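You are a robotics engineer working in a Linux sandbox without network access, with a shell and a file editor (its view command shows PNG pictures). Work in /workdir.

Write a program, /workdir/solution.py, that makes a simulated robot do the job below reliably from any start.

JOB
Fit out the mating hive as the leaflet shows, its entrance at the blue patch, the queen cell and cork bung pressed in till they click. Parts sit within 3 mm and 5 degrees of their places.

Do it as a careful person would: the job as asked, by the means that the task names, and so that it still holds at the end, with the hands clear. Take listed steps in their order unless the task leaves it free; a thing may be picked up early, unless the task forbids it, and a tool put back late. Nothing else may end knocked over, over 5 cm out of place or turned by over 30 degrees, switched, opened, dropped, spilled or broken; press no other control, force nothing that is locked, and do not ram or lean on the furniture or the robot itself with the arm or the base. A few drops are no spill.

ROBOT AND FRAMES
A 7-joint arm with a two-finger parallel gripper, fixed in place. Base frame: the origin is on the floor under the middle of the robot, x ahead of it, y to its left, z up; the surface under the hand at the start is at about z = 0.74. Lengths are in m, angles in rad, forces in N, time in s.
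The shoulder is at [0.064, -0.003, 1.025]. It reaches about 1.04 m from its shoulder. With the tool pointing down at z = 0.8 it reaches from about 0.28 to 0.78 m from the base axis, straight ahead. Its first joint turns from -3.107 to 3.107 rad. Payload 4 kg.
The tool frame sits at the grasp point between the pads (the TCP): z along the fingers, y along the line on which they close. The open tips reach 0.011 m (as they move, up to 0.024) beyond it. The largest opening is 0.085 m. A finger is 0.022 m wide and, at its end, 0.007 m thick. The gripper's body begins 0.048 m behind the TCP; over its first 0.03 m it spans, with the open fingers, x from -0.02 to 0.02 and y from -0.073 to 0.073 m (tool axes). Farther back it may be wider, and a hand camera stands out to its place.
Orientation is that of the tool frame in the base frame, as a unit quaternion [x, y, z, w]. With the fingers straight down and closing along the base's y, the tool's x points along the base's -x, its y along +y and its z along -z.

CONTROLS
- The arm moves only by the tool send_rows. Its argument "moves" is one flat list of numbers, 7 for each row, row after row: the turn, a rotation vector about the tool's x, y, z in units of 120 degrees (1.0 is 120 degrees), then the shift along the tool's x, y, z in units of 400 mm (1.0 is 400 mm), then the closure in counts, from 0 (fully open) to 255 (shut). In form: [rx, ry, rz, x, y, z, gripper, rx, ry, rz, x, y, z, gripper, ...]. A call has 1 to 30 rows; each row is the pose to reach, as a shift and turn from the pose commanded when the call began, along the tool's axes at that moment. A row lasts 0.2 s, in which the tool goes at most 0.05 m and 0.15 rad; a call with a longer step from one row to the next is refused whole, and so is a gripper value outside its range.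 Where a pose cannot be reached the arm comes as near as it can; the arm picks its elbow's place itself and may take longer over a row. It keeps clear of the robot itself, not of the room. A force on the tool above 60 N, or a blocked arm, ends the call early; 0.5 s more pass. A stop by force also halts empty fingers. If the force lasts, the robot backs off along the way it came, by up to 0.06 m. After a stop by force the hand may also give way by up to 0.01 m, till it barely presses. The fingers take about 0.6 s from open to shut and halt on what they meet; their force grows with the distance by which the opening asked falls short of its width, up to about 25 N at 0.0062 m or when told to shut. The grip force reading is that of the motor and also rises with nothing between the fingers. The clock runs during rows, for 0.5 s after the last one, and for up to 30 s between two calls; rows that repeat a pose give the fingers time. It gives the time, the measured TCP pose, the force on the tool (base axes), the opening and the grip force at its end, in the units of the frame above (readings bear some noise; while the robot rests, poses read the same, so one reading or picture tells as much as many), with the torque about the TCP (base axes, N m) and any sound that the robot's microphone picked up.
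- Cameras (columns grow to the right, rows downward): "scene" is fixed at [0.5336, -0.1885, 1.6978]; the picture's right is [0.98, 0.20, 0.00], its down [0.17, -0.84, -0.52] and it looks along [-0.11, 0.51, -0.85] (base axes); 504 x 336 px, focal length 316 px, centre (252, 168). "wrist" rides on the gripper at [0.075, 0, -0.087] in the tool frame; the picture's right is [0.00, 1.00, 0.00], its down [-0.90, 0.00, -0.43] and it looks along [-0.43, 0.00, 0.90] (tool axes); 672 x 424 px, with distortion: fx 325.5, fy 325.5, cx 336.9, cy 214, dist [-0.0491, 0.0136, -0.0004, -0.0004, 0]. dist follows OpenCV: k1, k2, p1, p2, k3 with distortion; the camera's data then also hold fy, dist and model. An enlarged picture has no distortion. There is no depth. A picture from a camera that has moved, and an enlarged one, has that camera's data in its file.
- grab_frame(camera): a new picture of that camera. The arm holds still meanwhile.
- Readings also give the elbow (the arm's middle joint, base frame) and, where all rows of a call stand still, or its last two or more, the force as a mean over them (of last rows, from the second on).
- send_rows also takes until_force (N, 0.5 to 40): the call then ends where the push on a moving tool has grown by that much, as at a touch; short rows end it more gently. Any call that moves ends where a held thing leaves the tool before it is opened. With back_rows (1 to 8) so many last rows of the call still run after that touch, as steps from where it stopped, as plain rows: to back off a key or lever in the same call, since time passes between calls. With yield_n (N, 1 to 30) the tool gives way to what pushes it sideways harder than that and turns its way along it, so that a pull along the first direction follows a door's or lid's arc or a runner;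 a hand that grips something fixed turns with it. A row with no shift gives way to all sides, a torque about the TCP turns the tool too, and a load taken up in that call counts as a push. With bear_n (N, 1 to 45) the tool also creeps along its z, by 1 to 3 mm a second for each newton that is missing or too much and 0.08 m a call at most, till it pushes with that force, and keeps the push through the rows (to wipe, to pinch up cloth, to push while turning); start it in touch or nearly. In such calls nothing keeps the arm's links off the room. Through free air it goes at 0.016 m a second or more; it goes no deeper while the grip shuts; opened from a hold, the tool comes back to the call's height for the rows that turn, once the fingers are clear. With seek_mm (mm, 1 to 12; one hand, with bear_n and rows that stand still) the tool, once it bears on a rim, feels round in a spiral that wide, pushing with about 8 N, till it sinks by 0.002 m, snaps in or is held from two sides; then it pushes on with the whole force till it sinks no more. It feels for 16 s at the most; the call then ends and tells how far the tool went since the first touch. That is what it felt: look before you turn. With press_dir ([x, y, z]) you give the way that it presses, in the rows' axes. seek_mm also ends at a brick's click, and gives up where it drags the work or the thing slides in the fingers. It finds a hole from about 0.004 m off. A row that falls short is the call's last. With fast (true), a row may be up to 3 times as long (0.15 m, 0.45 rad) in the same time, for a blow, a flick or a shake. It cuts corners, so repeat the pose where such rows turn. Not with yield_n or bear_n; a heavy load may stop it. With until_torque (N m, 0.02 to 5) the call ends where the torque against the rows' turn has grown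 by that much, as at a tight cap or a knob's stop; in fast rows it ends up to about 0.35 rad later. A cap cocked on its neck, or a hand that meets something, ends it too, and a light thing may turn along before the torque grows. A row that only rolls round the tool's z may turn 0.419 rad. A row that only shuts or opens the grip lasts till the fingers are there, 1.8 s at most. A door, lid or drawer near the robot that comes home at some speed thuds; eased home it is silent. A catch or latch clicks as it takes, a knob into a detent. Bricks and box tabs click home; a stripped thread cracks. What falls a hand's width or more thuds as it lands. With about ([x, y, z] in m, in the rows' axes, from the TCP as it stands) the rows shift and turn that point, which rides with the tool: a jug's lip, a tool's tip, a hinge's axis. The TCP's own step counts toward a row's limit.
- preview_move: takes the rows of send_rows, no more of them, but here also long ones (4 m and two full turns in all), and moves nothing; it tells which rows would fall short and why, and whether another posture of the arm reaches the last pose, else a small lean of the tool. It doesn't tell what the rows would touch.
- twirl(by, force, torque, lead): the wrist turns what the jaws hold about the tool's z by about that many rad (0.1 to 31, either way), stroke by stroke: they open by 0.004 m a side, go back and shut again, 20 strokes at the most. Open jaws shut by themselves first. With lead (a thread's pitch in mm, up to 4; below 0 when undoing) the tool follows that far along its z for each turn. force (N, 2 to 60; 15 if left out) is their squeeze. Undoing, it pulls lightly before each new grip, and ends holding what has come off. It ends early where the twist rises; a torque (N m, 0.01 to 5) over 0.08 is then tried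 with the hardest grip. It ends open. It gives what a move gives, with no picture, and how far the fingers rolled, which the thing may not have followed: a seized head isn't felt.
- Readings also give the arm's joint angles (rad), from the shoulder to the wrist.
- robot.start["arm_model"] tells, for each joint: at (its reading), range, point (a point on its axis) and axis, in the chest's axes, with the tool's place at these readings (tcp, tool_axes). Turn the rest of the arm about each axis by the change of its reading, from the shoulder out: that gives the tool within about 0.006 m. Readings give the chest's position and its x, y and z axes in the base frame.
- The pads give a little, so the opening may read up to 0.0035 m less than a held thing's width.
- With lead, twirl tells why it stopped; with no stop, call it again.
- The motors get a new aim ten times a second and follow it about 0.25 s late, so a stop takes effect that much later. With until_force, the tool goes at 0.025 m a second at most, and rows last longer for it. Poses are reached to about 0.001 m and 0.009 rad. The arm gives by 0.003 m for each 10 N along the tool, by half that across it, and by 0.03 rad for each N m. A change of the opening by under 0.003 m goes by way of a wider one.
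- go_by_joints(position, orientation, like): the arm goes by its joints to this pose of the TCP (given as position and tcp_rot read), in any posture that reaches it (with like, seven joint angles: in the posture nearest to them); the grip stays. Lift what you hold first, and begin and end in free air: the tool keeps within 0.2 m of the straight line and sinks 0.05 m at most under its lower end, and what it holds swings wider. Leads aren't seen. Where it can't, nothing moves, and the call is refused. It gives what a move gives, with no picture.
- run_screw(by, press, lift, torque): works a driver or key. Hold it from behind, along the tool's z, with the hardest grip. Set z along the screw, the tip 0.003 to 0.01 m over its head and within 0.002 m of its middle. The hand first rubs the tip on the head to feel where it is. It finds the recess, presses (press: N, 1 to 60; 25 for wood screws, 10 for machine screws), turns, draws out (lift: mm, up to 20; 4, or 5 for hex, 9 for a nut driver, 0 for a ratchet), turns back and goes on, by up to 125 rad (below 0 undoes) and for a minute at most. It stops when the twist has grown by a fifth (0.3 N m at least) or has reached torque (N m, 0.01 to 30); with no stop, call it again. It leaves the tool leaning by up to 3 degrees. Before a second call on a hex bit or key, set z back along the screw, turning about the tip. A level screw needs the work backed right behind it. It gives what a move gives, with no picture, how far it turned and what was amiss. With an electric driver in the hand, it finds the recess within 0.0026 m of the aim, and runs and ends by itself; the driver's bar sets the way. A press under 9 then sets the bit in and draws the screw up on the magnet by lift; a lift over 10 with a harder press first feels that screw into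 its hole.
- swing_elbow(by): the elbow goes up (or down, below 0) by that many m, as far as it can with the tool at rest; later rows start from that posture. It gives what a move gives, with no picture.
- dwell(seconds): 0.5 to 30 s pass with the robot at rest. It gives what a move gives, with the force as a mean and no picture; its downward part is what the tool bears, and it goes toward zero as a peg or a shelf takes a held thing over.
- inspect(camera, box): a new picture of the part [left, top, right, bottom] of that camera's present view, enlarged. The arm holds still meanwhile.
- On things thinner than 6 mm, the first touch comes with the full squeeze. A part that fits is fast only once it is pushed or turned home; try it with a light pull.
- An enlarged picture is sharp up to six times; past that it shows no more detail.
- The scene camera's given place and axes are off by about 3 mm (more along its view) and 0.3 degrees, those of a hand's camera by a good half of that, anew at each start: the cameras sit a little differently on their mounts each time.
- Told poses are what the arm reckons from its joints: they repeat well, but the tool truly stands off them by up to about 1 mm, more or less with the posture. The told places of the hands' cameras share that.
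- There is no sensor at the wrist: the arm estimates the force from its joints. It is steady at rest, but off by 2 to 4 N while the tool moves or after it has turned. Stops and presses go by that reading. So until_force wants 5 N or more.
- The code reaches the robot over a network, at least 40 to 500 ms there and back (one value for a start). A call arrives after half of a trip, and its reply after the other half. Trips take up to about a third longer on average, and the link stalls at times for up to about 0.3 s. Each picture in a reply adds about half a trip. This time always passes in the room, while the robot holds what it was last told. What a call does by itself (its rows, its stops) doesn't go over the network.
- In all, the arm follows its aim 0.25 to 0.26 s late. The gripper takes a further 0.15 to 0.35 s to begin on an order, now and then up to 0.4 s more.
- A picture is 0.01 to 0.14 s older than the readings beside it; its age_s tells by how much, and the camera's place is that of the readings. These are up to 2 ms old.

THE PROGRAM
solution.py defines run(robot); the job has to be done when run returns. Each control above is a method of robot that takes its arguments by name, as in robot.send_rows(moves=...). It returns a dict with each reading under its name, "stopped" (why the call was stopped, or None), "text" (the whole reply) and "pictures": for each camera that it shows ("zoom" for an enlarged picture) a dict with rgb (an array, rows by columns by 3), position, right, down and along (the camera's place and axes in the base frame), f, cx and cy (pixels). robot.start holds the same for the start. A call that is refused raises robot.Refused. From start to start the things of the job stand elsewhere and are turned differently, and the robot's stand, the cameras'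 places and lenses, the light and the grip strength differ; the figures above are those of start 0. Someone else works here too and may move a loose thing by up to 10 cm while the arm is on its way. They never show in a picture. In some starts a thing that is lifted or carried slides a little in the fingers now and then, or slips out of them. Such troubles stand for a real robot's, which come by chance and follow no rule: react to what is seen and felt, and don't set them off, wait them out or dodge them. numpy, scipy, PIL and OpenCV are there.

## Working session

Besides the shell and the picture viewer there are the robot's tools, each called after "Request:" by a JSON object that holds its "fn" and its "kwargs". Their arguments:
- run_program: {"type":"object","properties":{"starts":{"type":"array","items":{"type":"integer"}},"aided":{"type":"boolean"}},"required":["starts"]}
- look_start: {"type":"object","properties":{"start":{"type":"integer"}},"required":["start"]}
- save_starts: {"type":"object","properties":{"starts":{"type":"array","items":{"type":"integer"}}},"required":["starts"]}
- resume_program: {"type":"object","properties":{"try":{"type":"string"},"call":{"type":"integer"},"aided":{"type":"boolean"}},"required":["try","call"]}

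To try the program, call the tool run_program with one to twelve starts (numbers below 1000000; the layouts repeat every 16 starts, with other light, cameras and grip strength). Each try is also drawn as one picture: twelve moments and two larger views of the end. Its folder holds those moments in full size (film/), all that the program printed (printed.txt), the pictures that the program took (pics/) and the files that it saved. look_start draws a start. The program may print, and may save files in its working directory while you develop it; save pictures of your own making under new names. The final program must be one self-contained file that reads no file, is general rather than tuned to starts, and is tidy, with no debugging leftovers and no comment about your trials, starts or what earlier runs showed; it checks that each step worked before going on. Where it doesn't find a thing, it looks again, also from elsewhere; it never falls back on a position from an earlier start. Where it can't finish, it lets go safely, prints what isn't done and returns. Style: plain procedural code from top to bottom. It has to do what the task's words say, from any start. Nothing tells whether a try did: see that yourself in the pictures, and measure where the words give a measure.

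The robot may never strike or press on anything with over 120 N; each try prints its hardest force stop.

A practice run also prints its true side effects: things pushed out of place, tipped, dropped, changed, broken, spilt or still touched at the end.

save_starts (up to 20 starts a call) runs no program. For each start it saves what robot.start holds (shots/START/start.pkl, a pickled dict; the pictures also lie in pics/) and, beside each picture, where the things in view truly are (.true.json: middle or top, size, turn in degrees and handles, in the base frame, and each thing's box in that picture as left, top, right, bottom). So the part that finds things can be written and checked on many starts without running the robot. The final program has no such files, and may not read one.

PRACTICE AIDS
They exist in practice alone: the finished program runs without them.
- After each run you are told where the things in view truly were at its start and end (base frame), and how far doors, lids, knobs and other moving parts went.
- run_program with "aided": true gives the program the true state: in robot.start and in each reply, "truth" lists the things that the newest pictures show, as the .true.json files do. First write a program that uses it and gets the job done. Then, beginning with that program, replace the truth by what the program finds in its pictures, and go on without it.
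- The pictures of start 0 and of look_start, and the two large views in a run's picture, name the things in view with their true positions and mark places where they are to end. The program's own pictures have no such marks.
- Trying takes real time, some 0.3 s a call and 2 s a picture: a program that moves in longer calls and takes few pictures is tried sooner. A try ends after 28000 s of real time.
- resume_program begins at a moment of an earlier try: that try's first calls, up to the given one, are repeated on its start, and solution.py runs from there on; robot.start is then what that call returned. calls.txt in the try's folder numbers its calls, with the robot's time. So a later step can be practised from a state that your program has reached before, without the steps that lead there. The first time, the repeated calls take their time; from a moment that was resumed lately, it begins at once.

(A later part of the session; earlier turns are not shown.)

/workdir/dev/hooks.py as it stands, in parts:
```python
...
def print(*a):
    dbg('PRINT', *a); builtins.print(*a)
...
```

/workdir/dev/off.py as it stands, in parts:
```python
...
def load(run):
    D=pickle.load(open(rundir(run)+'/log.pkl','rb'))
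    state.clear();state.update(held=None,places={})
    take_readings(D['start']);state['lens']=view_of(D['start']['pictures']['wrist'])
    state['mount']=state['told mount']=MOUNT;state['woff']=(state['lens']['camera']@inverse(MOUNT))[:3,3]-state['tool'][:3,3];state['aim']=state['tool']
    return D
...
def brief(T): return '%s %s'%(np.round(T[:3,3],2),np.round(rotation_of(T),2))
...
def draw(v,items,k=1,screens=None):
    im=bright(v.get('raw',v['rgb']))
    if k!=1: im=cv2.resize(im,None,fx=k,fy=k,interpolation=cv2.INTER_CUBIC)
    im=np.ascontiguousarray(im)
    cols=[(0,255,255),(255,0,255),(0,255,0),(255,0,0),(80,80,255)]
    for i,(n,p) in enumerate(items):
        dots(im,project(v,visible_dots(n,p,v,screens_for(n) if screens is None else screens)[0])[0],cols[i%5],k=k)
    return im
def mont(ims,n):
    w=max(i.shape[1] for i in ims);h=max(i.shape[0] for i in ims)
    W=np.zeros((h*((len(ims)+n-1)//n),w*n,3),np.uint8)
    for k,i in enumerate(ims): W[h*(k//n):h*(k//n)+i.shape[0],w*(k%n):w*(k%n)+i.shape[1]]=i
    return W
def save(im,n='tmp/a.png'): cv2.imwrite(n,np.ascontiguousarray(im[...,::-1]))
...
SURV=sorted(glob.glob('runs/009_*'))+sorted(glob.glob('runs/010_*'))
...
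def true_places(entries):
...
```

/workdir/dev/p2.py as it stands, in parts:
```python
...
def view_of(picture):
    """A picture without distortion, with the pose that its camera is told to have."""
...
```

```bash
cd /workdir && cat dev/p4.py
```

```text
# ---------------------------------------------------------------- finding things

SURE = 0.45


def coloured(name, rgb):
    """Which pixels have the thing's colour."""
    hue, saturation, value = np.moveaxis(cv2.cvtColor(rgb / 255, cv2.COLOR_RGB2HSV), -1, 0)
    (h0, h1), (s0, s1), (v0, v1) = COLOURS[kind_of(name)]
    return ((((hue - h0) % 360 <= h1 - h0) | (saturation < 0.07)) & (saturation >= s0) & (saturation <= s1)
            & (value >= v0) & (value <= v1 + 0.01))


def colour_share(name, pose, views):
    """How much of a thing has its colour in the views, and the most of it that one view shows."""
    points, hits, most = apply(pose, model_of(name)["filling"]), [], 0.0
    for view in views:
        pixels = project(view, points)[0]
        shown = in_frame(view, pixels)
        shown[shown] = ~hidden(view["camera"][:3, 3], points[shown], view["screens"] + screens_for(name))
        if shown.any():
            hits += list(coloured(name, sample(view["rgb"], pixels[None, shown]))[0])
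            most = max(most, shown.mean())
    return float(np.mean(hits)) if hits else 0.0, most


def window_of(view, step, height):
    """The grid cells of a level plane that a view covers, as the first and the one past the last."""
    eye = view["camera"][:3, 3]
    rays = np.c_[(rectangle(0, 1, 0, 1, 0)[:, :2] * view["size"] - view["centre"]) / view["focal"], np.ones(4)]
    rays = rays @ view["camera"][:3, :3].T
    ground = eye[:2] + (rays[:, :2] / np.maximum(-rays[:, 2:], 0.05)).clip(-1.1, 1.1) * max(eye[2] - height, 50)
    return np.floor(ground.min(0) / step).astype(int) - 2, np.ceil(ground.max(0) / step).astype(int) + 2


def plan_of(view, step, height):
    """The view laid flat on a level plane: its colours, what it sees, and its edges in eight directions and in any."""
    if (step, height) not in view.setdefault("plans", {}):
        first, last = window_of(view, step, height)
        x, y = np.meshgrid(*(np.arange(a, b) * step for a, b in zip(first, last)))
        pixels = project(view, np.dstack([x, y, np.full(x.shape, height)]))[0]
        blind = np.zeros(view["rgb"].shape[:2], np.uint8)
        for screen, pose, _ in view["screens"]:
            for piece in screen["solids"]:
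                corners = project(view, apply(pose, piece["corners"]))[0].clip(-9999, 9999)
                cv2.fillConvexPoly(blind, cv2.convexHull(corners.astype(np.int32)), 1)
        seen = (sample(blind, pixels) == 0) & in_frame(view, pixels, 2)
        shrink = step * view["focal"] / max(view["camera"][2, 3] - height, 50)
        rgb = sample(cv2.GaussianBlur(view["rgb"], (0, 0), 0.3 * shrink), pixels)
        dx, dy = (cv2.Scharr(np.log(rgb + 25), -1, *order, scale=1 / 16) for order in ((1, 0), (0, 1)))
        even, odd = (dy * dy - dx * dx).sum(2), -2 * (dx * dy).sum(2)
        power = np.hypot(even, odd) + 1e-9
        matches = [((even * cos(45 * k) + odd * sin(45 * k)) / power * 4 - 2.4).clip(0, 1) for k in range(8)] + [1]
        edges = [cv2.dilate((100 * seen * match * power / (power + 0.01)).astype(np.uint8), np.ones((2, 2)))
                 for match in matches]
        view["plans"][step, height] = first, rgb.astype(np.uint8), seen, np.array(edges) * seen
    return view["plans"][step, height]


def mosaic(name, views, step, height, first, last):
    """The mean of the views' plans, from 0 to 100: nine maps of edges and one of the thing's colour."""
    total, count = np.full((10, *(last - first)[::-1]), 15, np.uint16), np.full((last - first)[::-1], 0.4, np.float32)
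    for view in views:
        corner, rgb, seen, edges = plan_of(view, step, height)
        low, high = np.maximum(corner, first), np.minimum(corner + seen.shape[::-1], last)
        if (high > low).all():
            here, there = ((..., slice(low[1] - y, high[1] - y), slice(low[0] - x, high[0] - x)) for x, y in (first, corner))
            total[:9][here] += edges[there]
            total[9][here] += (coloured(name, rgb.astype(np.float32)) & seen)[there] * np.uint16(100)
            count[here] += seen[there]
    return (total / count).astype(np.uint16)


def guesses(name, rest, views, near, reach, count):
    """The likeliest poses of a thing within reach of a point, given how it rests: its tilt and height."""
    shape = model_of(name)
    rest = shift(*-apply(rest, shape["middle"])[:2]) @ rest
    points, ways = apply(rest, shape["dots"][0]), shape["dots"][1] @ rest[:3, :3].T
    keep = (abs(ways[:, 2]) < 0.95) & ~hidden(apply(rest, shape["middle"]) + 400 * UP, points, [(shape, rest, -0.4)])
    if name in ("body", "tub"):
        keep &= points[:, 2] > points[:, 2].max() - 2
    chosen = np.flatnonzero(keep)[np.linspace(0, keep.sum() - 1, min(keep.sum(), 60)).astype(int)]
    points, ways, filling = points[chosen], ways[chosen], apply(rest, shape["filling"][:30])
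    top, radius = points[:, 2].max(), length(np.r_[points, filling][:, :2]).max()
    step = 1.5 if radius < 30 else 2.0 if radius < 100 else 4.0 if radius < 200 else 6.0
    levels = np.round(top - 3 * step * np.round((top - points[:, 2]) / (3 * step)))
    depths = [min(levels[levels > z - 2], default=levels.max()) for z in filling[:, 2]]
    halo = circle(radius + 16, 0, count=24 if name == "cell" else 0)
    first, last = ((near[:2] - reach) // step).astype(int), ((near[:2] + reach) // step).astype(int) + 2
    border = int((radius + 16) / step) + 2
    maps = {z: mosaic(name, views, step, z, first - border, last + border) for z in set(levels)}
    columns, rows = last - first
    best, best_yaw, glow = np.zeros((3, rows, columns), np.float32)
    for x, y, _ in np.rint(halo / step).astype(int) + border:
        glow += maps[levels.min()][9, y:y + rows, x:x + columns]
    for yaw in np.linspace(0, 360, 4 * int(radius / step * 0.8 + 1), endpoint=False):
        edges, tint = np.zeros((2, rows, columns), np.uint16)
        sectors = np.rint((np.degrees(np.arctan2(ways[:, 1], ways[:, 0])) + yaw) / 22.5).astype(int) % 8
        sectors[abs(ways[:, 2]) > 0.3] = 8
        for (x, y, _), z, sector in zip(np.ceil(apply(turn(z=yaw), points) / step).astype(int) + border, levels, sectors):
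            edges += maps[z][sector, y:y + rows, x:x + columns]
        for (x, y, _), z in zip(np.rint(apply(turn(z=yaw), filling) / step).astype(int) + border, depths):
            tint += maps[z][9, y:y + rows, x:x + columns]
        score = edges * (tint - glow)
        best_yaw[score > best] = yaw
        np.maximum(best, score, out=best)
    found = []
    for _ in range(count):
        row, column = np.unravel_index(best.argmax(), best.shape)
        found.append((best[row, column] / (1e4 * len(points) * len(filling)),
                      shift(*(step * (first + (column, row)))) @ turn(z=best_yaw[row, column]) @ rest))
        cv2.circle(best, (int(column), int(row)), 6, 0, -1)
    return found


def weigh(name, pose, views, spread, pivot=None):
    """Fit a thing in the views that show it best.  Gives a score from 0 to 1, and the pose."""
    merits = [colour_share(name, pose, [view])[1] * view["focal"] / length(view["camera"][:3, 3] - middle_of(name, pose))
              for view in views]
    views = [views[k] for k in np.argsort(merits)[-3:] if merits[k] > 0.3 * max(merits)]
    pose, support, _ = fit(name, pose, views, spread, pivot)
    share, shown = colour_share(name, pose, views)
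    return support * min(1.0, share / (0.4 if name in ("cell", "leaflet") else 0.65)) * min(1.0, shown / 0.3), pose


def search(name, rests, views, near, reach):
    """Poses of a thing in the views with their scores, the likeliest first."""
    size, lean = model_of(name)["size"], 2.0 if name == "excluder" else 0.3
    slack, found = 2.5 + size / 100, []
    spread = (slack, slack, 0.5, lean, lean, np.degrees(2 * slack / size))
    rough = best_first(guess for rest in rests for guess in guesses(name, rest, views, near, reach, 5))
    for likeness, pose in [guess for guess in rough[:12] if guess[0] > 0.6 * rough[0][0]]:
        middle = shift(*(middle_of(name, pose) if name == "floor" else pose[:3, 3]))
        trials = [middle @ turn(z=yaw) @ inverse(middle) @ pose for yaw in ((0, 180) if name in ONE_WAY_ROUND else (0,))]
        if name == "leaflet":
            trials = [pose @ shift(x) for x in range(-120, 121, 20)]
        score, pose = best_first(weigh(name, trial, views, spread) for trial in trials)[0]
        if all(length(middle_of(name, pose) - middle_of(name, place)) > 15 for twin, place in state["places"].items()
               if twin != name and kind_of(twin) == kind_of(name)):
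            found.append((likeness * score, score, pose))
    return [(score, pose) for _, score, pose in best_first(found)]


def relocate(name, pose, view, reach):
    """Where a view shows a thing that was at a pose and may have been moved since, with a score."""
    lean = 2.0 if name == "excluder" else 0.6
    found = [weigh(name, pose, [view], (3, 3, 1, lean, lean, 3))]
    if found[0][0] < 0.8:
        found += [(score - 0.08, place) for score, place in search(name, [pose], [view], middle_of(name, pose), reach)
                  if length(middle_of(name, place) - middle_of(name, found[0][1])) > 3]
    return best_first(found)[0]


def best_first(items):
    return sorted(items, key=lambda item: -item[0])


def rests_of(name):
    """The ways in which a thing may rest on the table or in its holder."""
    attitudes = [turn(y=tilt) for tilt in ((0, 90, 180) if name in ROUND else (0,))]
    holder = {"gate": 5, "cell": 3, "combs": 8, "frame": 8, "excluder": 8}.get(kind_of(name))
    rests = [resting(name, attitude, TABLE) for attitude in attitudes if name in ROUND or not holder]
    return rests + ([shift(z=TABLE + holder)] if holder else [])


def look_over(point, distance, direction=UP):
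    pose = viewpoint(point, distance, direction)
    return pose is not None and travel(pose, 85)


def confirm(name, rests, candidates):
    """Look closely at the candidates till one of them proves to be the thing, and note its place."""
    tried = []
    for _, pose in candidates:
        middle = middle_of(name, pose)
        if len(tried) == 4 or any(length(middle - other) < 15 for other in tried):
            continue
        tried.append(middle)
        if look_over(middle, 260 + model_of(name)["size"] / 3):
            found = best_first(search(name, rests, [snap(corners_of(name, pose), 25)], middle, 20))
            dbg('confirm', name, [(round(s, 2), brief(p)) for s, p in found[:2]])
            if found and found[0][0] > SURE:
                state["places"][name] = found[0][1]
                return True
    return False


def hunt(name, near, reach):
    """Search for a thing round a point, from more and more places."""
    state["places"].pop(name, None)
    views, rests = [], rests_of(name)
    for k, offset in enumerate([np.zeros(3), *circle(0.7 * reach, 0, count=6)[[0, 2, 4, 1, 3, 5]]]):
        if look_over(np.r_[near[:2], TABLE] + offset, 420):
            views.append(snap())
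            if k % 2 == 0 and confirm(name, rests, search(name, rests, views, near, reach)):
                return True
    return False


def find_floor():
    """Sweep the camera round the robot till it sees the floor board, and gauge the camera on it."""
    bearing = polar(state["aim"])[0]
    for swing in (0, -35, 35, -70, 70, -105, 105):
        spot = from_polar((np.clip(bearing + swing, -150, 150), 480, TABLE, 0, 0, 0))[:3, 3]
        if look_over(spot, 520):
            rests = [shift(z=TABLE + FLOOR_HEIGHT)]
            candidates = [found for found in search("floor", rests, [snap()], spot, 450) if found[0] > 0.3]
            if confirm("floor", rests, candidates[:2]):
                return True
    return False


def survey():
    """Look over the whole table and note where everything is."""
    middle = state["places"]["floor"][:3, 3] * (1, 1, 0) + TABLE * UP
    around = shift(*middle) @ turn(z=heading(middle - SHOULDER) - 90)
    views = [snap(corners_of("pads", state["tool"]), 3), snap(corners_of("floor", state["places"]["floor"]))]
    for x, y in ((130, -150), (430, -130), (300, 80), (-220, 150), (-480, 130), (-430, -130), (-130, -150)):
        if look_over(apply(around, (x, y, 0)), 470):
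            views.append(snap())
    state["mount"], state["places"]["floor"] = solve_mount(views, state["places"]["floor"])
    dbg('mount', brief(inverse(MOUNT) @ state["mount"]), brief(state["places"]["floor"]))
    views = [dict(view, camera=view["tool"] @ state["mount"]) for view in views[2:]]
    for _, pose in search("leaflet", rests_of("leaflet"), views, apply(around, (0, 280, 0)), 250)[:1]:
        state["places"]["leaflet"] = pose
    for name in ("body", "roof", "crown", "combs", "tub", "fondant", "gate", "grille", "bung", "cell", "block"):
        if name == "block" and "cell" in state["places"] and corners_of("cell", state["places"]["cell"])[:, 2].min() > TABLE + 2:
            continue
        candidates = search(name, rests_of(name), views, middle, 650)
        if not confirm(name, rests_of(name), candidates[:1 if name == "block" else None]) and name != "block":
            hunt(name, middle, 600)
    if "combs" in state["places"]:
        combs = state["places"].pop("combs")
        for name, place in RACK.items():
            state["places"][name], state["places"]["rack of " + name] = combs @ place, combs @ shift(*place[:3, 3])
    if "gate" in state["places"]:
        state["places"]["stand"] = state["places"]["gate"]
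    state["table"] = ConvexHull(np.concatenate(
        [corners_of(name, pose)[:, :2] for name, pose in state["places"].items() if name != "robot"])).equations
```

```bash
cd /workdir && cat dev/p5.py
```

```text
# ---------------------------------------------------------------- choosing a grasp

# For each part: what it sits on, its place there, and how high above that place it first meets its guides.
SEATS = {"grille": ("floor", shift(-35, 0, -6), 7), "body": ("floor", shift(), 11),
         "gate": ("body", shift(-35, -71.4, 0), 25), "excluder": ("body", shift(57.8), 97),
         "tub": ("body", shift(91.3), 100), "fondant": ("tub", shift(z=3), 97),
         **{f"frame {k + 1}": ("body", shift(33 * k - 99, 0, 18), 12) for k in range(5)},
         "crown": ("body", shift(z=94), 7), "cell": ("crown", shift(-49.5, 0, -12), 24),
         "bung": ("crown", shift(91, 0, 6), 6), "roof": ("crown", shift(z=-2), 28)}
ONE_WAY_ROUND = ("floor", "combs", "body", "crown")
ROUND = ("bung", "cell")
# Where a part is pinched: a frame along whose y the fingers close, the width between them, half the breadth of the
# faces that they press, and how far down and up these faces the pads may go.
ACROSS = turn(z=90)
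PINCHES = {"grille": [(shift(), 8, 20, 5.5, None)], "gate": [(ACROSS, 44, 3.3, 31, 20)],
           "excluder": [(ACROSS, 4, 54, 74, 22)], "tub": [(ACROSS, 50, 53, 79, 20)],
           "fondant": [(ACROSS, 36, 45, 66, 20)], "frame": [(ACROSS, 18, 61, 68, None)],
           "crown": [(shift(10) @ ACROSS, 20, 20, 13.5, None)], "roof": [(shift(), 20, 20, 43.5, None)],
           "bung": [(shift(), 34, 17, 7.5, 18.5)],
           "cell": [(shift(), 24, 12, 25.3, 36.7), (shift(), 24, 16, 25.3, 36.7), (shift(), 14, 14, None, 23),
                    (shift(z=19) @ turn(x=90), 38, 12, -9, None), (shift(z=19) @ turn(x=-90), 38, 12, -9, None)]}
AMPLE = 2.0


def pinch(spot, tilt, width, cost=0.0):
    """A grasp in a part's frame, with the middle of the finger tips at the spot."""
    return {"pose": spot @ DOWN @ turn(y=tilt) @ shift(z=-tip_reach(width)), "width": width, "cost": cost}


def grasps_for(name):
    tilts = [side * tilt for tilt in (8, 16, 24, 32, 40, 48, 56, 75, 90, 105, 124, 132, 140, 160) for side in (1, -1)] + [0, 180]
    if name == "body":
        spots = [(x, y, 0, 12, abs(x) / 5) for x in (0, -33, 30, -66, -90, 90) for y in (-62, 62)]
        spots += [(x, y, 90, 11, 12 + abs(y) / 4) for x in (-124.5, 124.5) for y in (0, -25, 25)]
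        return [pinch(shift(x, y, 70 + 11 * abs(sin(tilt))) @ turn(z=yaw + flip), tilt, width, cost)
                for x, y, yaw, width, cost in spots for flip in (0, 180) for tilt in tilts if abs(tilt) <= 40]
    grasps = []
    for rank, (site, width, half, low, high) in enumerate(PINCHES[kind_of(name)]):
        for tilt in [tilt for tilt in tilts if (low if abs(tilt) <= 90 else high)]:
            aside = np.sign(tilt) * min(half - 1.2 - 11 * abs(cos(tilt)), (20 - half) * sin(tilt) ** 2)
            height = low + 11 * abs(sin(tilt)) if abs(tilt) <= 90 else high - 11 * abs(sin(tilt))
            grasps += [pinch(site @ turn(z=flip) @ shift(aside, 0, height), tilt, width, 12 * rank)
                       for flip in ((0, 180) if name in ONE_WAY_ROUND else (0,))]
    return grasps


def spins_of(name):
    """The turns that leave a part as it is."""
    return [turn(z=yaw) for yaw in range(0, 360, 360 if name in ONE_WAY_ROUND else 10 if name in ROUND else 180)]


def seat_of(name):
    base, place, _ = SEATS[name]
    return state["places"][base] @ place


def hand_room(tool, opening, name, enough=6.0):
    """How much room the hand has at a pose and on its way straight down to it."""
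    skin = apply(tool, hand_model(opening)["skin"])
    if skin[:, 2].min() < TABLE - 1 or skin[hand_model(opening)["skin"][:, 2] < -10, 2].min() < TABLE + 6:
        return -9.0
    return clearance(np.concatenate([skin, skin + 12 * UP, skin[::3] + 60 * UP]), (name,), enough)


def strain(tool, rise):
    """How awkward a pose and the one above it are for the arm; endless out of reach."""
    lean = angle_between(tool[:3, 2], -UP)
    joints = posture(tool) if lean < 62 else None
    if joints is None or posture(shift(z=rise) @ tool) is None:
        return np.inf
    return (0.6 * lean + 0.02 * abs(joints[6]) + 0.2 * max(0.0, abs(joints[6]) - 140)
            + 0.3 * max(0.0, 40 - joints[3]) + 0.3 * max(0.0, joints[5] - 100))


def taking_cost(name, tool, width):
    """What it costs to get the fingers round a part, how wide they should open, and the room that they have."""
    room, spare = max((min(hand_room(tool, width + spare, name), spare / 2), spare) for spare in (14, 9, 5, 3))
    cost = 0.7 * (6 - room) ** 2 + 60 * max(0.0, AMPLE - room) if room > 0.3 else np.inf
    return cost, {"opening": min(85, width + spare), "room": room}


def putting_cost(name, tool, width):
    """What it costs to let a part go, and how far above its place that must be for the fingers to fit."""
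    for height in range(34 if name in ("tub", "fondant") else 12 if kind_of(name) == "frame" else 1):
        if hand_room(shift(z=height) @ tool, width + 4, name, 1.0) > 0.4:
            return 3.0 * height, {"height": height}
    return np.inf, {}


def cheapest(name, grasp, poses, rise, cost_at, limit):
    """The best of a part's poses for a grasp: its cost, the pose, and the details that cost_at gives."""
    best = limit, None, None
    for effort, k in sorted((strain(pose @ grasp["pose"], rise), k) for k, pose in enumerate(poses)):
        if effort >= best[0]:
            break
        cost, detail = cost_at(name, poses[k] @ grasp["pose"], grasp["width"])
        cost += sum(60 for failed in state["failures"] if pose_gap(failed, poses[k] @ grasp["pose"]) < 25)
        if effort + cost < best[0]:
            best = effort + cost, poses[k], detail
    return best


def plan_move(name, targets, rise):
    """The best way to take a part from where it is to one of the targets, or None."""
    pose, best = state["places"][name], {"cost": 1000}
    if name in ROUND and abs(pose[2, 2]) < 0.9:
        pose = pose @ turn(z=heading(pose[2, :2]))
    sources = [pose @ spin for spin in spins_of(name)]
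    for grasp in sorted(grasps_for(name), key=lambda grasp: grasp["cost"] + 30 * (pose @ grasp["pose"])[2, 2]):
        limit = best["cost"] - grasp["cost"]
        if min(strain(target @ grasp["pose"], rise) for target in targets) >= limit:
            continue
        taking, source, at_source = cheapest(name, grasp, sources, 45, taking_cost, limit)
        putting, target, at_target = cheapest(name, grasp, targets, rise, putting_cost, limit - taking)
        if target is not None:
            best = dict(grasp, cost=grasp["cost"] + taking + putting, name=name, source=source, target=target,
                        **at_source, **at_target)
    return best if "target" in best else None


def bench_poses(name, attitudes):
    """Poses of a part on the freest patches of the table; a lying part lies across the arm's reach."""
    spots = [from_polar((bearing, radius, TABLE + 8, 0, 0, 0))[:3, 3]
             for bearing in np.arange(-150, 150, 2.5) for radius in range(360, 661, 25)]
    radius = model_of(name)["size"] / 2
    rooms = [(min(clearance([spot], enough=radius + 90), 1.5 * inside), spot) for spot in spots
             for inside in [-(state["table"] @ np.r_[spot[:2], 1]).max()] if inside > 30]
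    chosen = []
    for _, spot in best_first((room - 0.05 * abs(length(spot - SHOULDER) - 580), spot) for room, spot in rooms):
        if len(chosen) < 2 and all(length(spot - other) > 100 for other in chosen):
            chosen.append(spot)
    poses = [shift(*spot[:2]) @ turn(z=yaw) @ resting(name, attitude, TABLE)
             for spot in chosen for yaw in range(0, 360, 20) for attitude in attitudes]
    return [pose for pose in poses if clearance(apply(pose, skin_of(name)), (name,)) > 8
            and -0.5 < pose[:2, 2] @ unit((pose[:3, 3] - SHOULDER)[:2]) < 0.2]


def plan_aside(name, attitudes=None):
    """A move to a free patch of the table."""
    targets = bench_poses(name, attitudes or [state["places"][name]])
    return plan_move(name, targets, 45) if targets else None


def ample(plan):
    return plan is not None and plan["room"] >= AMPLE


def plan_onward(name):
    """A move into the part's seat or, failing that, to a pose from which it gets there more easily."""
    plans = [plan_move(name, [seat_of(name) @ spin for spin in spins_of(name)], SEATS[name][2] + 30)]
    plans[0] = plans[0] and dict(plans[0], seated=True)
    upward = state["places"][name][2, 2]
    for attitudes, useful in (([np.eye(4)], name != "gate" and upward > -0.7), ([turn(y=90), turn(y=-90)], upward < -0.5),
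                              (None, upward < 0.7)):
        if useful and not ample(plans[-1]):
            plans.append(plan_aside(name, attitudes))
    return plans[-1] if ample(plans[-1]) else next((plan for plan in plans if plan), None)


def plan_if(name, changes):
    """The move that a part would get if other things stood elsewhere, or nowhere (None)."""
    places = state["places"]
    state["places"] = {other: pose for other, pose in {**places, **changes}.items() if pose is not None}
    plan = plan_onward(name)
    state["places"] = places
    return plan


def plan_for(name):
    """The next move toward seating a part.  That may be to put a thing aside that is in the way."""
    places = state["places"]
    if name == "body":
        for small in ROUND:
            built = {other: None for other in list(SEATS)[:list(SEATS).index(small)]}
            built.update(body=seat_of("body"), crown=seat_of("body") @ SEATS["crown"][1])
            if small in places and small not in state["set aside"] and not ample(plan_if(small, built)):
                aside = plan_aside(small)
                if ample(aside):
                    return aside
    plan = plan_onward(name)
    others = [other for other in SEATS if other in places and other not in (name, *RACK, "gate", *state["done"], *state["set aside"])]
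    for other in sorted(others, key=lambda other: model_of(other)["size"]) if not ample(plan) else ():
        if length(apply(places[other], skin_of(other)) - middle_of(name, places[name])).min() < 200:
            aside = plan_aside(other) if ample(plan_if(name, {other: None})) else None
            if ample(aside) or aside and not plan:
                return aside
    return plan
```

```bash
cd /workdir && cat dev/p6.py dev/hooks.py dev/off.py
```

```text
# ---------------------------------------------------------------- taking and putting

def above(pose, height):
    """The pose lifted by a height, or by as much of it as the arm reaches."""
    while height > 0 and posture(shift(z=height) @ pose) is None:
        height -= 5
    return shift(z=max(height, 0)) @ pose


def home_in(goal, heights):
    """Near a pose in steps, and learn on the way how far the arm stays off its aim there."""
    for height in heights:
        lag = state["aim"][:3, 3] - state["tool"][:3, 3]
        state["lag"] = 0.6 * state["lag"] + 0.4 * lag.clip(-1.2, 1.2)
        stopped = move(shift(*(state["lag"] + height * UP)) @ goal, stride=12.0, rest=1, until_force=10)
        if stopped:
            return stopped
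    return None


def feel_round():
    """Bear lightly on a rim and feel round till the held part sinks in."""
    send([state["aim"]] * 2, bear_n=8, seek_mm=3, press_dir=(-state["aim"][2, :3]).tolist())
    state["aim"] = state["tool"]


def holding(plan):
    return abs(state["opening"] - plan["width"]) < min(3.5, plan["width"] / 2)


def find_again(name, pose):
    """Look for a part round where it was last known to be, then all over the table."""
    dbg('FIND AGAIN', name, brief(pose))
    return hunt(name, middle_of(name, pose), 170) or hunt(name, state["places"]["floor"][:3, 3], 600)


def all_in_place():
    """Tell whether the loose parts near the hand are where they were, and find those again that are not."""
    view, places, calm = snap(), state["places"], True
    for name, pose in [(name, places[name]) for name in SEATS if name in places and name not in state["done"]]:
        near = length(apply(pose, skin_of(name))[:, :2] - view["tool"][:2, 3]).min() < 170
        if near and colour_share(name, pose, [view])[1] > 0.5:
            score, seen = relocate(name, pose, view, 120)
            dbg('  wide', name, round(score, 2), round(length(middle_of(name, seen) - middle_of(name, pose)), 1))
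            if score < 0.3 or length(middle_of(name, seen) - middle_of(name, pose)) > 6:
                calm &= find_again(name, pose) and length(middle_of(name, places[name]) - middle_of(name, pose)) < 4
    return calm


def take(plan):
    """Pick a part up, and tell whether the fingers hold it."""
    name, pose = plan["name"], plan["source"]
    goal = pose @ plan["pose"]
    tips = apply(goal, hand_model(plan["opening"])["skin"])[:, 2].min()
    over = corners_of(name, pose)[:, 2].max() - tips
    if not (travel(above(goal, max(over + 60, TABLE + 130 - tips)), 85) and all_in_place()):
        return False
    grip(plan["opening"])
    if not travel(shift(z=over + 14) @ goal):
        state["failures"].append(goal)
        return False
    score, seen = relocate(name, pose, snap(corners_of(name, pose), 20), 60)
    dbg(' seen', name, brief(inverse(pose) @ seen), round(score, 2), 'joints', np.degrees(state["joints"]).round())
    if score < SURE or length(middle_of(name, seen) - middle_of(name, pose)) > 5:
        move(above(goal, over + 100))
        if find_again(name, pose) and length(middle_of(name, state["places"][name]) - middle_of(name, pose)) < 4:
            state["failures"].append(goal)
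        return False
    state["places"][name], goal = seen, seen @ plan["pose"]
    stopped = home_in(goal, [over + 8, over + 4]) or feel(shift(*state["lag"]) @ goal)
    dbg(' down', stopped, brief(inverse(goal) @ state["tool"]), state["force"])
    if not stopped or pose_gap(goal, state["tool"]) < 3:
        grip(plan["width"] - 3.5 if name == "cell" and plan["width"] > 30 else 0)
        dbg(' shut', state["opening"], state["reply"]["grip_force"], brief(inverse(goal) @ state["tool"]), state["force"])
        if holding(plan):
            state["held"] = (name, inverse(plan["pose"]))
            del state["places"][name]
            way = seen[:3, 2] if seen[2, 2] > 0.99 else UP
            stopped = feel(shift(*(35 * way)) @ state["aim"], force=25, stride=5)
            dbg(' lifted', stopped, state["opening"], state["force"])
            return True
        grip(plan["opening"])
    state["failures"].append(goal)
    move(above(goal, over + 30))
    return False


def look_in_hand(view):
    """Measure how the part lies in the fingers; it may have slid there."""
    name, in_hand = state["held"]
    found = [(score - doubt, pose) for spread, doubt in (((2, 0.3, 2, 1, 3, 0.5), 0), ((5, 0.3, 6, 1, 5, 0.5), 0.04),
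                                                         ((12, 0.3, 10, 1, 14, 0.5), 0.1))
             for score, pose in [weigh(name, view["tool"] @ in_hand, [view], spread, view["tool"] @ shift(z=15))]]
    score, pose = best_first(found)[0]
    dbg(' in hand', name, brief(inverse(view["tool"] @ in_hand) @ pose), [round(float(s), 2) for s, _ in found])
    if score > SURE:
        state["held"] = (name, inverse(view["tool"]) @ pose)


def look_at_work(name):
    """Measure the held part and its seat in one picture."""
    base = SEATS[name][0]
    view = snap(np.concatenate([corners_of(name, state["tool"] @ state["held"][1]), corners_of(name, seat_of(name))]), 25)
    look_in_hand(view)
    view["screens"].append((model_of(name), view["tool"] @ state["held"][1], 1.0))
    pose, support, _ = fit(base, state["places"][base], [view], (1, 1, 0.3, 0.05, 0.05, 0.3))
    dbg(' base', base, brief(inverse(state["places"][base]) @ pose), round(support, 2), 'joints', np.degrees(state["joints"]).round())
    if support > SURE and name not in ("crown", "roof"):
        change = pose @ inverse(state["places"][base])
        for part in ("floor", *state["done"]):
            state["places"][part] = change @ state["places"][part]


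def let_go(plan):
    """Open the fingers a little, note where the part is left, and draw the hand away."""
    name, in_hand = state["held"]
    move(shift(z=state["tool"][2, 3] - state["aim"][2, 3]) @ state["aim"])
    state["held"], state["places"][name] = None, state["tool"] @ in_hand
    grip(plan["width"] + (10 if hand_room(state["tool"], plan["width"] + 10, name) > 2 else 4))
    feel(shift(z=25) @ state["aim"], force=12, stride=5)
    move(above(state["aim"], 35))


def insert(plan):
    """Carry the held part to its seat and ease it in.  Tells whether it went in, and leaves the fingers shut."""
    name, entry = plan["name"], SEATS[plan["name"]][2]
    way_round = inverse(seat_of(name)) @ plan["target"]

    def tool_at(x=0.0, y=0.0, z=0.0):
        return seat_of(name) @ shift(x, y, z) @ way_round @ inverse(state["held"][1])

    def is_in(height):
        return state["tool"][2, 3] < tool_at(z=height + 2.5)[2, 3] or name in ROUND and state["clicked"]

    for x, y in ((0, 0), (0, 0), (1.2, 0), (-1.2, 0), (0, 1.2), (0, -1.2)):
        for off_wall, height in ((-8, 115), (-8, entry + 14)) if name == "gate" else ((0, entry + 18),):
            if not (holding(plan) and travel(tool_at(0, off_wall, height))):
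                return False
            look_at_work(name)
        height = putting_cost(name, tool_at(), plan["width"])[1].get("height", plan["height"])
        state["clicked"] = False
        stopped = not holding(plan) or home_in(tool_at(x, y), [entry + 10, entry + 7, entry + 4.5, entry + 2.5])
        for z, stride in ((max(entry - 8, height), 1.5), (height + 3, 4.0), (height or -12, 1.0)):
            if not stopped and tool_at(z=z)[2, 3] < state["aim"][2, 3]:
                stopped = feel(shift(*state["lag"]) @ tool_at(x, y, z), stride=stride)
        dbg(' inserted', str(stopped)[:50], height, brief(inverse(tool_at()) @ state["tool"]), state["force"], state["clicked"])
        if not holding(plan):
            return False
        if not is_in(height):
            look_in_hand(snap(corners_of(name, state["tool"] @ state["held"][1]), 25))
        if not is_in(height):
            feel_round()
            dbg(' felt round', brief(inverse(tool_at()) @ state["tool"]), state["force"], state["clicked"])
        if is_in(height):
            return holding(plan)
        feel(tool_at(x, y, entry + 14), force=25)
    return False


def set_down(plan):
    """Carry the held part to its patch of the table and lower it till it rests there."""
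    name = plan["name"]
    if not (holding(plan) and travel(shift(z=20) @ plan["target"] @ inverse(state["held"][1]))):
        return False
    look_in_hand(snap(corners_of(name, state["tool"] @ state["held"][1]), 25))
    goal = plan["target"] @ inverse(state["held"][1])
    if not feel(shift(z=4) @ goal):
        feel(shift(z=-4) @ goal, force=6, stride=1)
    dbg(' set down', brief(inverse(goal) @ state["tool"]), state["force"])
    return holding(plan)


def sits_right(name):
    """Check in pictures, from a second side if need be, that the part sits in its seat."""
    seat, views = seat_of(name), []
    middle, front = middle_of(name, seat), -state["places"]["floor"][:3, 1]
    grip(85)
    for direction in (None, UP + 0.5 * front):
        if direction is None or look_over(middle, 250 + model_of(name)["size"] / 3, direction):
            views.append(snap(corners_of(name, seat), 20))
            spread = np.array([1, 1, 1, 0.5, 0.1 if kind_of(name) == "frame" else 0.5, 0.5])
            found = [(support - doubt, pose) for slack, doubt in ((1.5, 0), (5, 0.06))
                     for pose, support, _ in [fit(name, seat, views, slack * spread)]]
            support, pose = best_first(found)[0]
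            share = colour_share(name, pose, views)
            dbg('SEATED', name, brief(inverse(seat) @ pose), [round(float(s), 2) for s, _ in found], share)
            if (support > SURE and length(middle_of(name, pose) - middle) < 3
                    and length(rotation_of(inverse(seat) @ pose)) < 4):
                state["places"][name] = blend(seat, pose, 0.5)
                return True
    return False


def press_home(name):
    """Press on a plug with the shut fingers till it clicks."""
    plan = cheapest(name, pinch(shift(z=model_of(name)["high"][2]), 0, 0), [seat_of(name) @ spin for spin in spins_of(name)],
                    30, putting_cost, np.inf)
    goal = plan[1] @ pinch(shift(z=model_of(name)["high"][2]), 0, 0)["pose"]
    if travel(shift(z=25) @ goal, 0):
        feel(shift(z=-15) @ goal, force=30, stride=2)
        move(above(goal, 60))


def install(name):
    """Get a part into its seat, and tell whether it sits there."""
    places = state["places"]
    state["failures"] = []
    for _ in range(12):
        if name not in places and not hunt(name, places["floor"][:3, 3], 600):
            return False
        plan = plan_for(name)
        dbg('PLAN', name, plan and {k: (brief(v) if np.ndim(v) else v) for k, v in plan.items()})
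        if plan is None:
            return False
        if not take(plan):
            continue
        part = plan["name"]
        if insert(plan) if plan.get("seated") else set_down(plan):
            let_go(plan)
            if not plan.get("seated"):
                state["set aside"] += [part] if part != name else []
                find_again(part, places[part])
                continue
            if sits_right(name):
                if name in ROUND and not state["clicked"]:
                    press_home(name)
                return True
            find_again(part, places[part])
        elif holding(plan):
            set_down(dict(plan, target=plan["source"]))
            let_go(plan)
            find_again(part, places[part])
        else:
            pose, state["held"] = state["tool"] @ state["held"][1], None
            dbg('LOST', part, brief(pose), 'hive', brief(inverse(places["floor"]) @ pose), 'from', brief(inverse(plan["source"]) @ pose))
            move(above(state["aim"], 60))
            find_again(part, pose)
    return False


def run(robot):
    state.clear()
    state.update({"robot": robot, "held": None, "mount": MOUNT, "lag": np.zeros(3), "done": [], "set aside": [],
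                  "places": {"robot": shift(*SHOULDER[:2], TABLE)}})
    take_readings(robot.start)
    state.update(aim=state["tool"], closure=255 * max(0.0, 1 - state["opening"] / 85),
                 lens=view_of(robot.start["pictures"]["wrist"]))
    move(shift(z=max(0, 1100 - state["aim"][2, 3])) @ state["aim"], 45)
    go_by_joints(from_polar((polar(state["aim"])[0], 420, 1130, 0, 0, 0)))
    if find_floor():
        survey()
        for name in SEATS:
            if not install(name):
                break
            state["done"].append(name)
    move(above(state["aim"], 80))
    missing = [name for name in SEATS if name not in state["done"]]
    print("Not fitted: " + ", ".join(missing) if missing else "The hive is fitted out.")


# ---- development hooks
import pickle, builtins, traceback
LOG = []
TRUTH = {}
class Spy:
    def __init__(s, robot): s.r = robot; s.start = robot.start; s.Refused = robot.Refused; s.n = 0; s.last = None
    def __getattr__(s, k):
        def call(**kw):
            s.n += 1
            r = getattr(s.r, k)(**kw); s.last = r
            if 'clock' in r: TRUTH['clock'] = r['clock']
            if r.get('truth'): TRUTH['now'] = r['truth']
            extra = [l for l in r['text'].split('\n') if l.split(':')[0] not in ('clock','position','tcp_rot','wrist_force','torque','opening','grip_force','joint angles','elbow','chest position','chest axes',"joints allow a turn about the tool's z of")]
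            extra = [l for l in extra if 'as much as was asked' not in l and 'mean' not in l[:40]]
            if extra and k not in ('inspect', 'grab_frame'): dbg('   >>', k, extra)
            return r
        return call
def dbg(*a):
    with open('dev.txt', 'a') as f: builtins.print('[%s %.0fs p%d]' % (getattr(state.get('robot'), 'n', ''), TRUTH.get('clock', 0), len(LOG) - 1), *a, file=f)
def print(*a):
    dbg('PRINT', *a); builtins.print(*a)
_snap = snap
def snap(*a, **k):
    v = _snap(*a, **k); r = state['robot'].last
    import sys
    LOG.append(dict(new=1, n=state['robot'].n, picture=r['pictures']['zoom'], truth=r.get('truth'), tool=v['tool'], mount=state['mount'], opening=state['opening'],
                    places=dict(state['places']), held=state['held'], by=sys._getframe(1).f_code.co_name, fits=[]))
    v['id'] = len(LOG) - 1
    return v
_fit = fit
def fit(name, pose, views, spread, pivot=None, screens=None):
    out = _fit(name, pose, views, spread, pivot, screens)
    if LOG: LOG[-1]['fits'].append(dict(name=name, start=pose, views=[v.get('id') for v in views], spread=spread, pivot=pivot, pose=out[0], support=out[1]))
    return out
def brief(T): return '%s %s' % (np.round(T[:3, 3], 1), np.round(rotation_of(T), 2))
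_run = run
def run(robot):
    np.set_printoptions(suppress=True, precision=2, linewidth=200)
    try: _run(Spy(robot))
    except Exception: builtins.print(traceback.format_exc())
    finally:
        pickle.dump(dict(log=LOG, start=dict(robot.start), places=state.get('places'), mount=state.get('mount')), open('log.pkl', 'wb'))
"""offline helpers"""
import sys,pickle,numpy as np,cv2,time,os,glob
os.chdir('/workdir')
np.set_printoptions(suppress=True,precision=2,linewidth=200)
for _f in sorted(glob.glob('dev/p[0-9].py')): exec(compile(open(_f).read(),_f,'exec'))
TN={'hive body':'body','floor grille':'grille','feeder tub':'tub','comb frame':'frame','fondant block':'fondant','entrance gate':'gate','crown board':'crown','hive roof':'roof','queen excluder':'excluder','queen cell':'cell','cork bung':'bung','leaflet':'leaflet'}
def rundir(run):
    if isinstance(run,int): return sorted(glob.glob('runs/%03d_*'%run))[0]
    return run if run.startswith('runs') else 'runs/'+run
def load(run):
    D=pickle.load(open(rundir(run)+'/log.pkl','rb'))
    state.clear();state.update(held=None,places={})
    take_readings(D['start']);state['lens']=view_of(D['start']['pictures']['wrist'])
    state['mount']=state['told mount']=MOUNT;state['woff']=(state['lens']['camera']@inverse(MOUNT))[:3,3]-state['tool'][:3,3];state['aim']=state['tool']
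    return D
def V(e,mount=None):
    v=view_of(e['picture']);v['tool']=e['tool'] if 'new' in e else shift(*-state['woff'])@v['camera']@inverse(MOUNT);v['camera']=v['tool']@(e['mount'] if mount is None else mount)
    v['screens']=[(hand_model(e['opening'])['fingers'],v['tool'],1.0)];v['raw']=e['picture']['rgb'];return v
def brief(T): return '%s %s'%(np.round(T[:3,3],2),np.round(rotation_of(T),2))
def bright(im,g=.75): return ((np.clip(im,0,255)/255.)**g*255).astype(np.uint8)
def dots(im,px,col=(0,255,255),r=10,k=1):
    for q in px:
        q=(q+.5)*k-.5
        if abs(q).max()<5000: cv2.circle(im,(int(q[0]*16),int(q[1]*16)),r,col,-1,cv2.LINE_AA,4)
    return im
def draw(v,items,k=1,screens=None):
    im=bright(v.get('raw',v['rgb']))
    if k!=1: im=cv2.resize(im,None,fx=k,fy=k,interpolation=cv2.INTER_CUBIC)
    im=np.ascontiguousarray(im)
    cols=[(0,255,255),(255,0,255),(0,255,0),(255,0,0),(80,80,255)]
    for i,(n,p) in enumerate(items):
        dots(im,project(v,visible_dots(n,p,v,screens_for(n) if screens is None else screens)[0])[0],cols[i%5],k=k)
    return im
def mont(ims,n):
    w=max(i.shape[1] for i in ims);h=max(i.shape[0] for i in ims)
    W=np.zeros((h*((len(ims)+n-1)//n),w*n,3),np.uint8)
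    for k,i in enumerate(ims): W[h*(k//n):h*(k//n)+i.shape[0],w*(k%n):w*(k%n)+i.shape[1]]=i
    return W
def save(im,n='tmp/a.png'): cv2.imwrite(n,np.ascontiguousarray(im[...,::-1]))
def label(im,t,y=14): 
    im=np.ascontiguousarray(im);cv2.putText(im,t,(4,y),0,.5,(0,0,0),3);cv2.putText(im,t,(4,y),0,.5,(255,255,0),1);return im
SURV=sorted(glob.glob('runs/009_*'))+sorted(glob.glob('runs/010_*'))
def rect(v,T,z,xr,yr,s=4,axis=2,step=10,g=.7):
    xs=np.arange(xr[0],xr[1],1/s);ys=np.arange(yr[1],yr[0],-1/s);X,Y=np.meshgrid(xs,ys)
    L=[X,Y];L.insert(axis,X*0+z)
    q=project(v,apply(T,np.stack(L,-1)))[0].astype(np.float32)
    im=bright(cv2.remap(v['raw'],q[...,0],q[...,1],cv2.INTER_CUBIC),g)
    for x in range(int(np.ceil(xr[0]/step))*step,xr[1],step):
        cv2.putText(im,str(x),(int((x-xr[0])*s)-10,10),0,.35,(0,255,255))
        for y in range(int(np.ceil(yr[0]/step))*step,yr[1],step):
            cv2.circle(im,(int((x-xr[0])*s),int((yr[1]-y)*s)),1,(0,255,255),-1)
            cv2.putText(im,str(y),(0,int((yr[1]-y)*s)+3),0,.35,(0,255,255))
    return im
def true_pose(t):
    k=TN[t['name']];c=np.array(t['centre'])*1000
    if k=='body': return shift(*c)@turn(z=t['yaw'])@shift(0,5,-50)
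    return shift(*c)@turn(z=t['yaw'])@turn(y=t.get('tilt',0) if k=='cell' else 0)@shift(0,0,-MODELS[k]['middle'][2])
def true_places(entries):
    T={};fr={}
    for e in entries:
        for t in e['truth'] or []:
            if t['name'] not in TN: continue
            if TN[t['name']]=='frame': fr[round(t['centre'][1]*100)]=true_pose(t)
            else: T[TN[t['name']]]=true_pose(t)
    for i,k in enumerate(sorted(fr,reverse=True)): T['frame %d'%(i+1)]=fr[k]
    return T
def edge_report(name,obs,edges,reach=2.0,axes=None):
    """obs = [(view,pose,screens)]; for each edge: 3D offset (model frame) of the strongest image edge"""
    for a,b in np.array(edges,float).reshape(-1,2,3):
        P0,W0=dotted([(a,b)],max(1.0,length(b-a)/20));A=[];r=[]
        for v,T,scr in obs:
            P=apply(T,P0);W=W0@T[:3,:3].T;eye=v['camera'][:3,3]
            q,d=project(v,P);ok=in_frame(v,q,8)&~hidden(eye,P,[(model_of(name),T,-.4)]+v['screens']+scr)
            if ok.sum()<3: continue
            P,W,q,d=P[ok],W[ok],q[ok],d[ok];t=unit(project(v,P+.1*W)[0]-q);n=t[:,::-1]*[1,-1]
            sc=v['focal']/d.mean();Lp=max(reach*sc,2.5);s=np.arange(-Lp-1,Lp+1.01,.25)
            pr=sum(sample(v['rgb'],q[:,None]+n[:,None]*s[None,:,None]+t[:,None]*k) for k in(-3,-1.5,0,1.5,3))/5
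            G=length(pr[:,6:]-pr[:,:-6]).mean(0);s=s[3:-3];j=G.argmax()
            if j in(0,len(s)-1) or G[j]<3: continue
            w=np.maximum(G-.7*G[j],0)*(abs(s-s[j])<2);o=(w*s).sum()/w.sum()
            J=np.array([((project(v,P+.1*T[:3,k])[0]-q)*n).sum(1).mean()*10 for k in range(3)])
            A.append(J/sc);r.append(o/sc)
        if not A: print(a,b,'unseen');continue
        A=np.array(A);r=np.array(r);w=np.ones(len(r))
        if axes is not None: A=A*axes
        for _ in range(8):
            x=np.linalg.solve(A.T@(A*w[:,None])+.01*np.eye(3),A.T@(w*r));w=1/(1+((A@x-r)/.25)**2)
        print(a,b,'n',len(r),'offset',x,'res %.2f'%np.median(abs(A@x-r)))
```

```bash
cd /workdir && cat tmp/log.sh tmp/srch.py tmp/show.py tmp/moves.py; ls runs/015_start39 runs/015_start33; cat > tmp/t.py <<'E'
exec(open('/workdir/dev/off.py').read())
ims=[]
for r in ['runs/015_start39',SURV[3],SURV[8],SURV[12]]:
    D=load(r)
    v=view_of(D['start']['pictures']['scene']); v['raw']=D['start']['pictures']['scene']['rgb']
    T=true_places([dict(truth=D['start'].get('truth'))])
    print(r, brief(v['camera']), {k:brief(p) for k,p in T.items() if k=='leaflet'})
    ims.append(draw(v,[('leaflet',T['leaflet'])] if 'leaflet' in T else [],k=1.5,screens=[]))
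save(mont(ims,2))
E
python3 tmp/t.py
```

```text
#!/bin/bash
# log.sh RUN [regex]: compact dev log
sed 's/np.float64//g; s/stopped in row .*changed by/touch/' /workdir/runs/$1/dev.txt | grep -v -e " down None" -e " shut " -e "lifted None" | grep -E "${2:-.}" | cut -c1-${W:-170}
exec(open('/workdir/dev/off.py').read())
C=pickle.load(open('tmp/cal3.pkl','rb'));LAY=pickle.load(open('tmp/lay.pkl','rb'))
for k in map(int,sys.argv[1].split(',')):
    r=SURV[k];D=load(r);m,h=C[r];views=[V(e,m) for e in D['log'][5:]];out='%2d'%k;LAY[k]['combs']=h@shift(275,0,-22);t0=time.time()
    for n in (sys.argv[2] if len(sys.argv)>2 else 'floor body roof crown leaflet tub fondant combs gate grille bung cell block').split():
        T=[p for q,p in LAY[k].items() if kind_of(q)==n];mid=model_of(n)['middle']
        G=search(n,[T[0]] if n!='cell' else [resting(n,turn(y=a),740) for a in (0,90,180)],views,apply(h,(0,280 if n=='leaflet' else 0,0)),220 if n=='leaflet' else 600)
        d=np.array([[length(apply(p,mid)-apply(t,mid))+100*(n in ONE_WAY_ROUND and p[:3,0]@t[:3,0]<0) for t in T] for s,p in G]);s=np.array([g[0] for g in G]);tol=10 if n in('leaflet','cell','grille') else 4
        a,b=min((s*(d[:,j]<tol)).max() for j in range(len(T))),(s*(d.min(1)>=tol)).max()
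        out+=' %s %2.0f/%2.0f%s'%(n[:3],a*100,b*100,'!' if b>a else ' ')
        state['places'].update({q:p for q,p in LAY[k].items() if kind_of(q)==n})
    print(out,'%.0fs'%(time.time()-t0),flush=True)
"""show.py RUN idx,idx,... [cols] [scale]: logged pictures with their fits"""
exec(open('/workdir/dev/off.py').read())
run=sys.argv[1];run=int(run) if run.isdigit() else run
D=load(run);L=D['log'];ims=[]
k=float(sys.argv[4]) if len(sys.argv)>4 else 1
for i in sys.argv[2].split(','):
    e=L[int(i.rstrip('r'))];v=V(e);state['places']=e['places']
    items=[] if i.endswith('r') else list({f['name']:f['pose'] for f in e['fits']}.items())
    ims.append(label(draw(v,items,k=k),'%s %s '%(i,e['by'])+' '.join('%s %.2f'%(f['name'],f['support']) for f in e['fits'][-3:])))
save(mont(ims,int(sys.argv[3]) if len(sys.argv)>3 else 3))
"""moves.py RUN: when things truly changed place (from logged truth)"""
exec(open('/workdir/dev/off.py').read())
for run in sys.argv[1:]:
    D=load(run);last={};print(run)
    for i,e in enumerate(D['log']):
        for t in e['truth'] or []:
            n=TN.get(t['name'],t['name']);c=np.array(t['centre'])*1000
            if n=='frame': continue
            if n in last and length(c-last[n][1])>1.0 and not (e['held'] and e['held'][0]==n) and not last[n][2]:
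                print('  ',n,'p%d->p%d'%(last[n][0],i),e['by'],last[n][1],'->',c,'yaw',last[n][3],t['yaw'],'tilt',t.get('tilt'))
            last[n]=(i,c,e['held'] and e['held'][0]==n,t['yaw'])
runs/015_start33:
calls.txt
dev.txt
film
film.png
pics
printed.txt
solution.py

runs/015_start39:
calls.txt
dev.txt
film
film.png
log.pkl
pics
printed.txt
solution.py
runs/015_start39 [ 698.6 -395.1 1962.9] [-141.9   -25.18    8.23] {}
runs/009_start19 [ 825.1 -311.1 1542.8] [-132.52  -33.32   13.49] {}
runs/010_start24 [ 138.8 -534.6 1727.1] [-145.93   48.    -11.67] {'leaflet': '[836.  -21.  740.5] [  0.   0. -85.]'}
runs/010_start28 [-519.8  434.  1441.7] [-98.53  90.69 -45.53] {}
```

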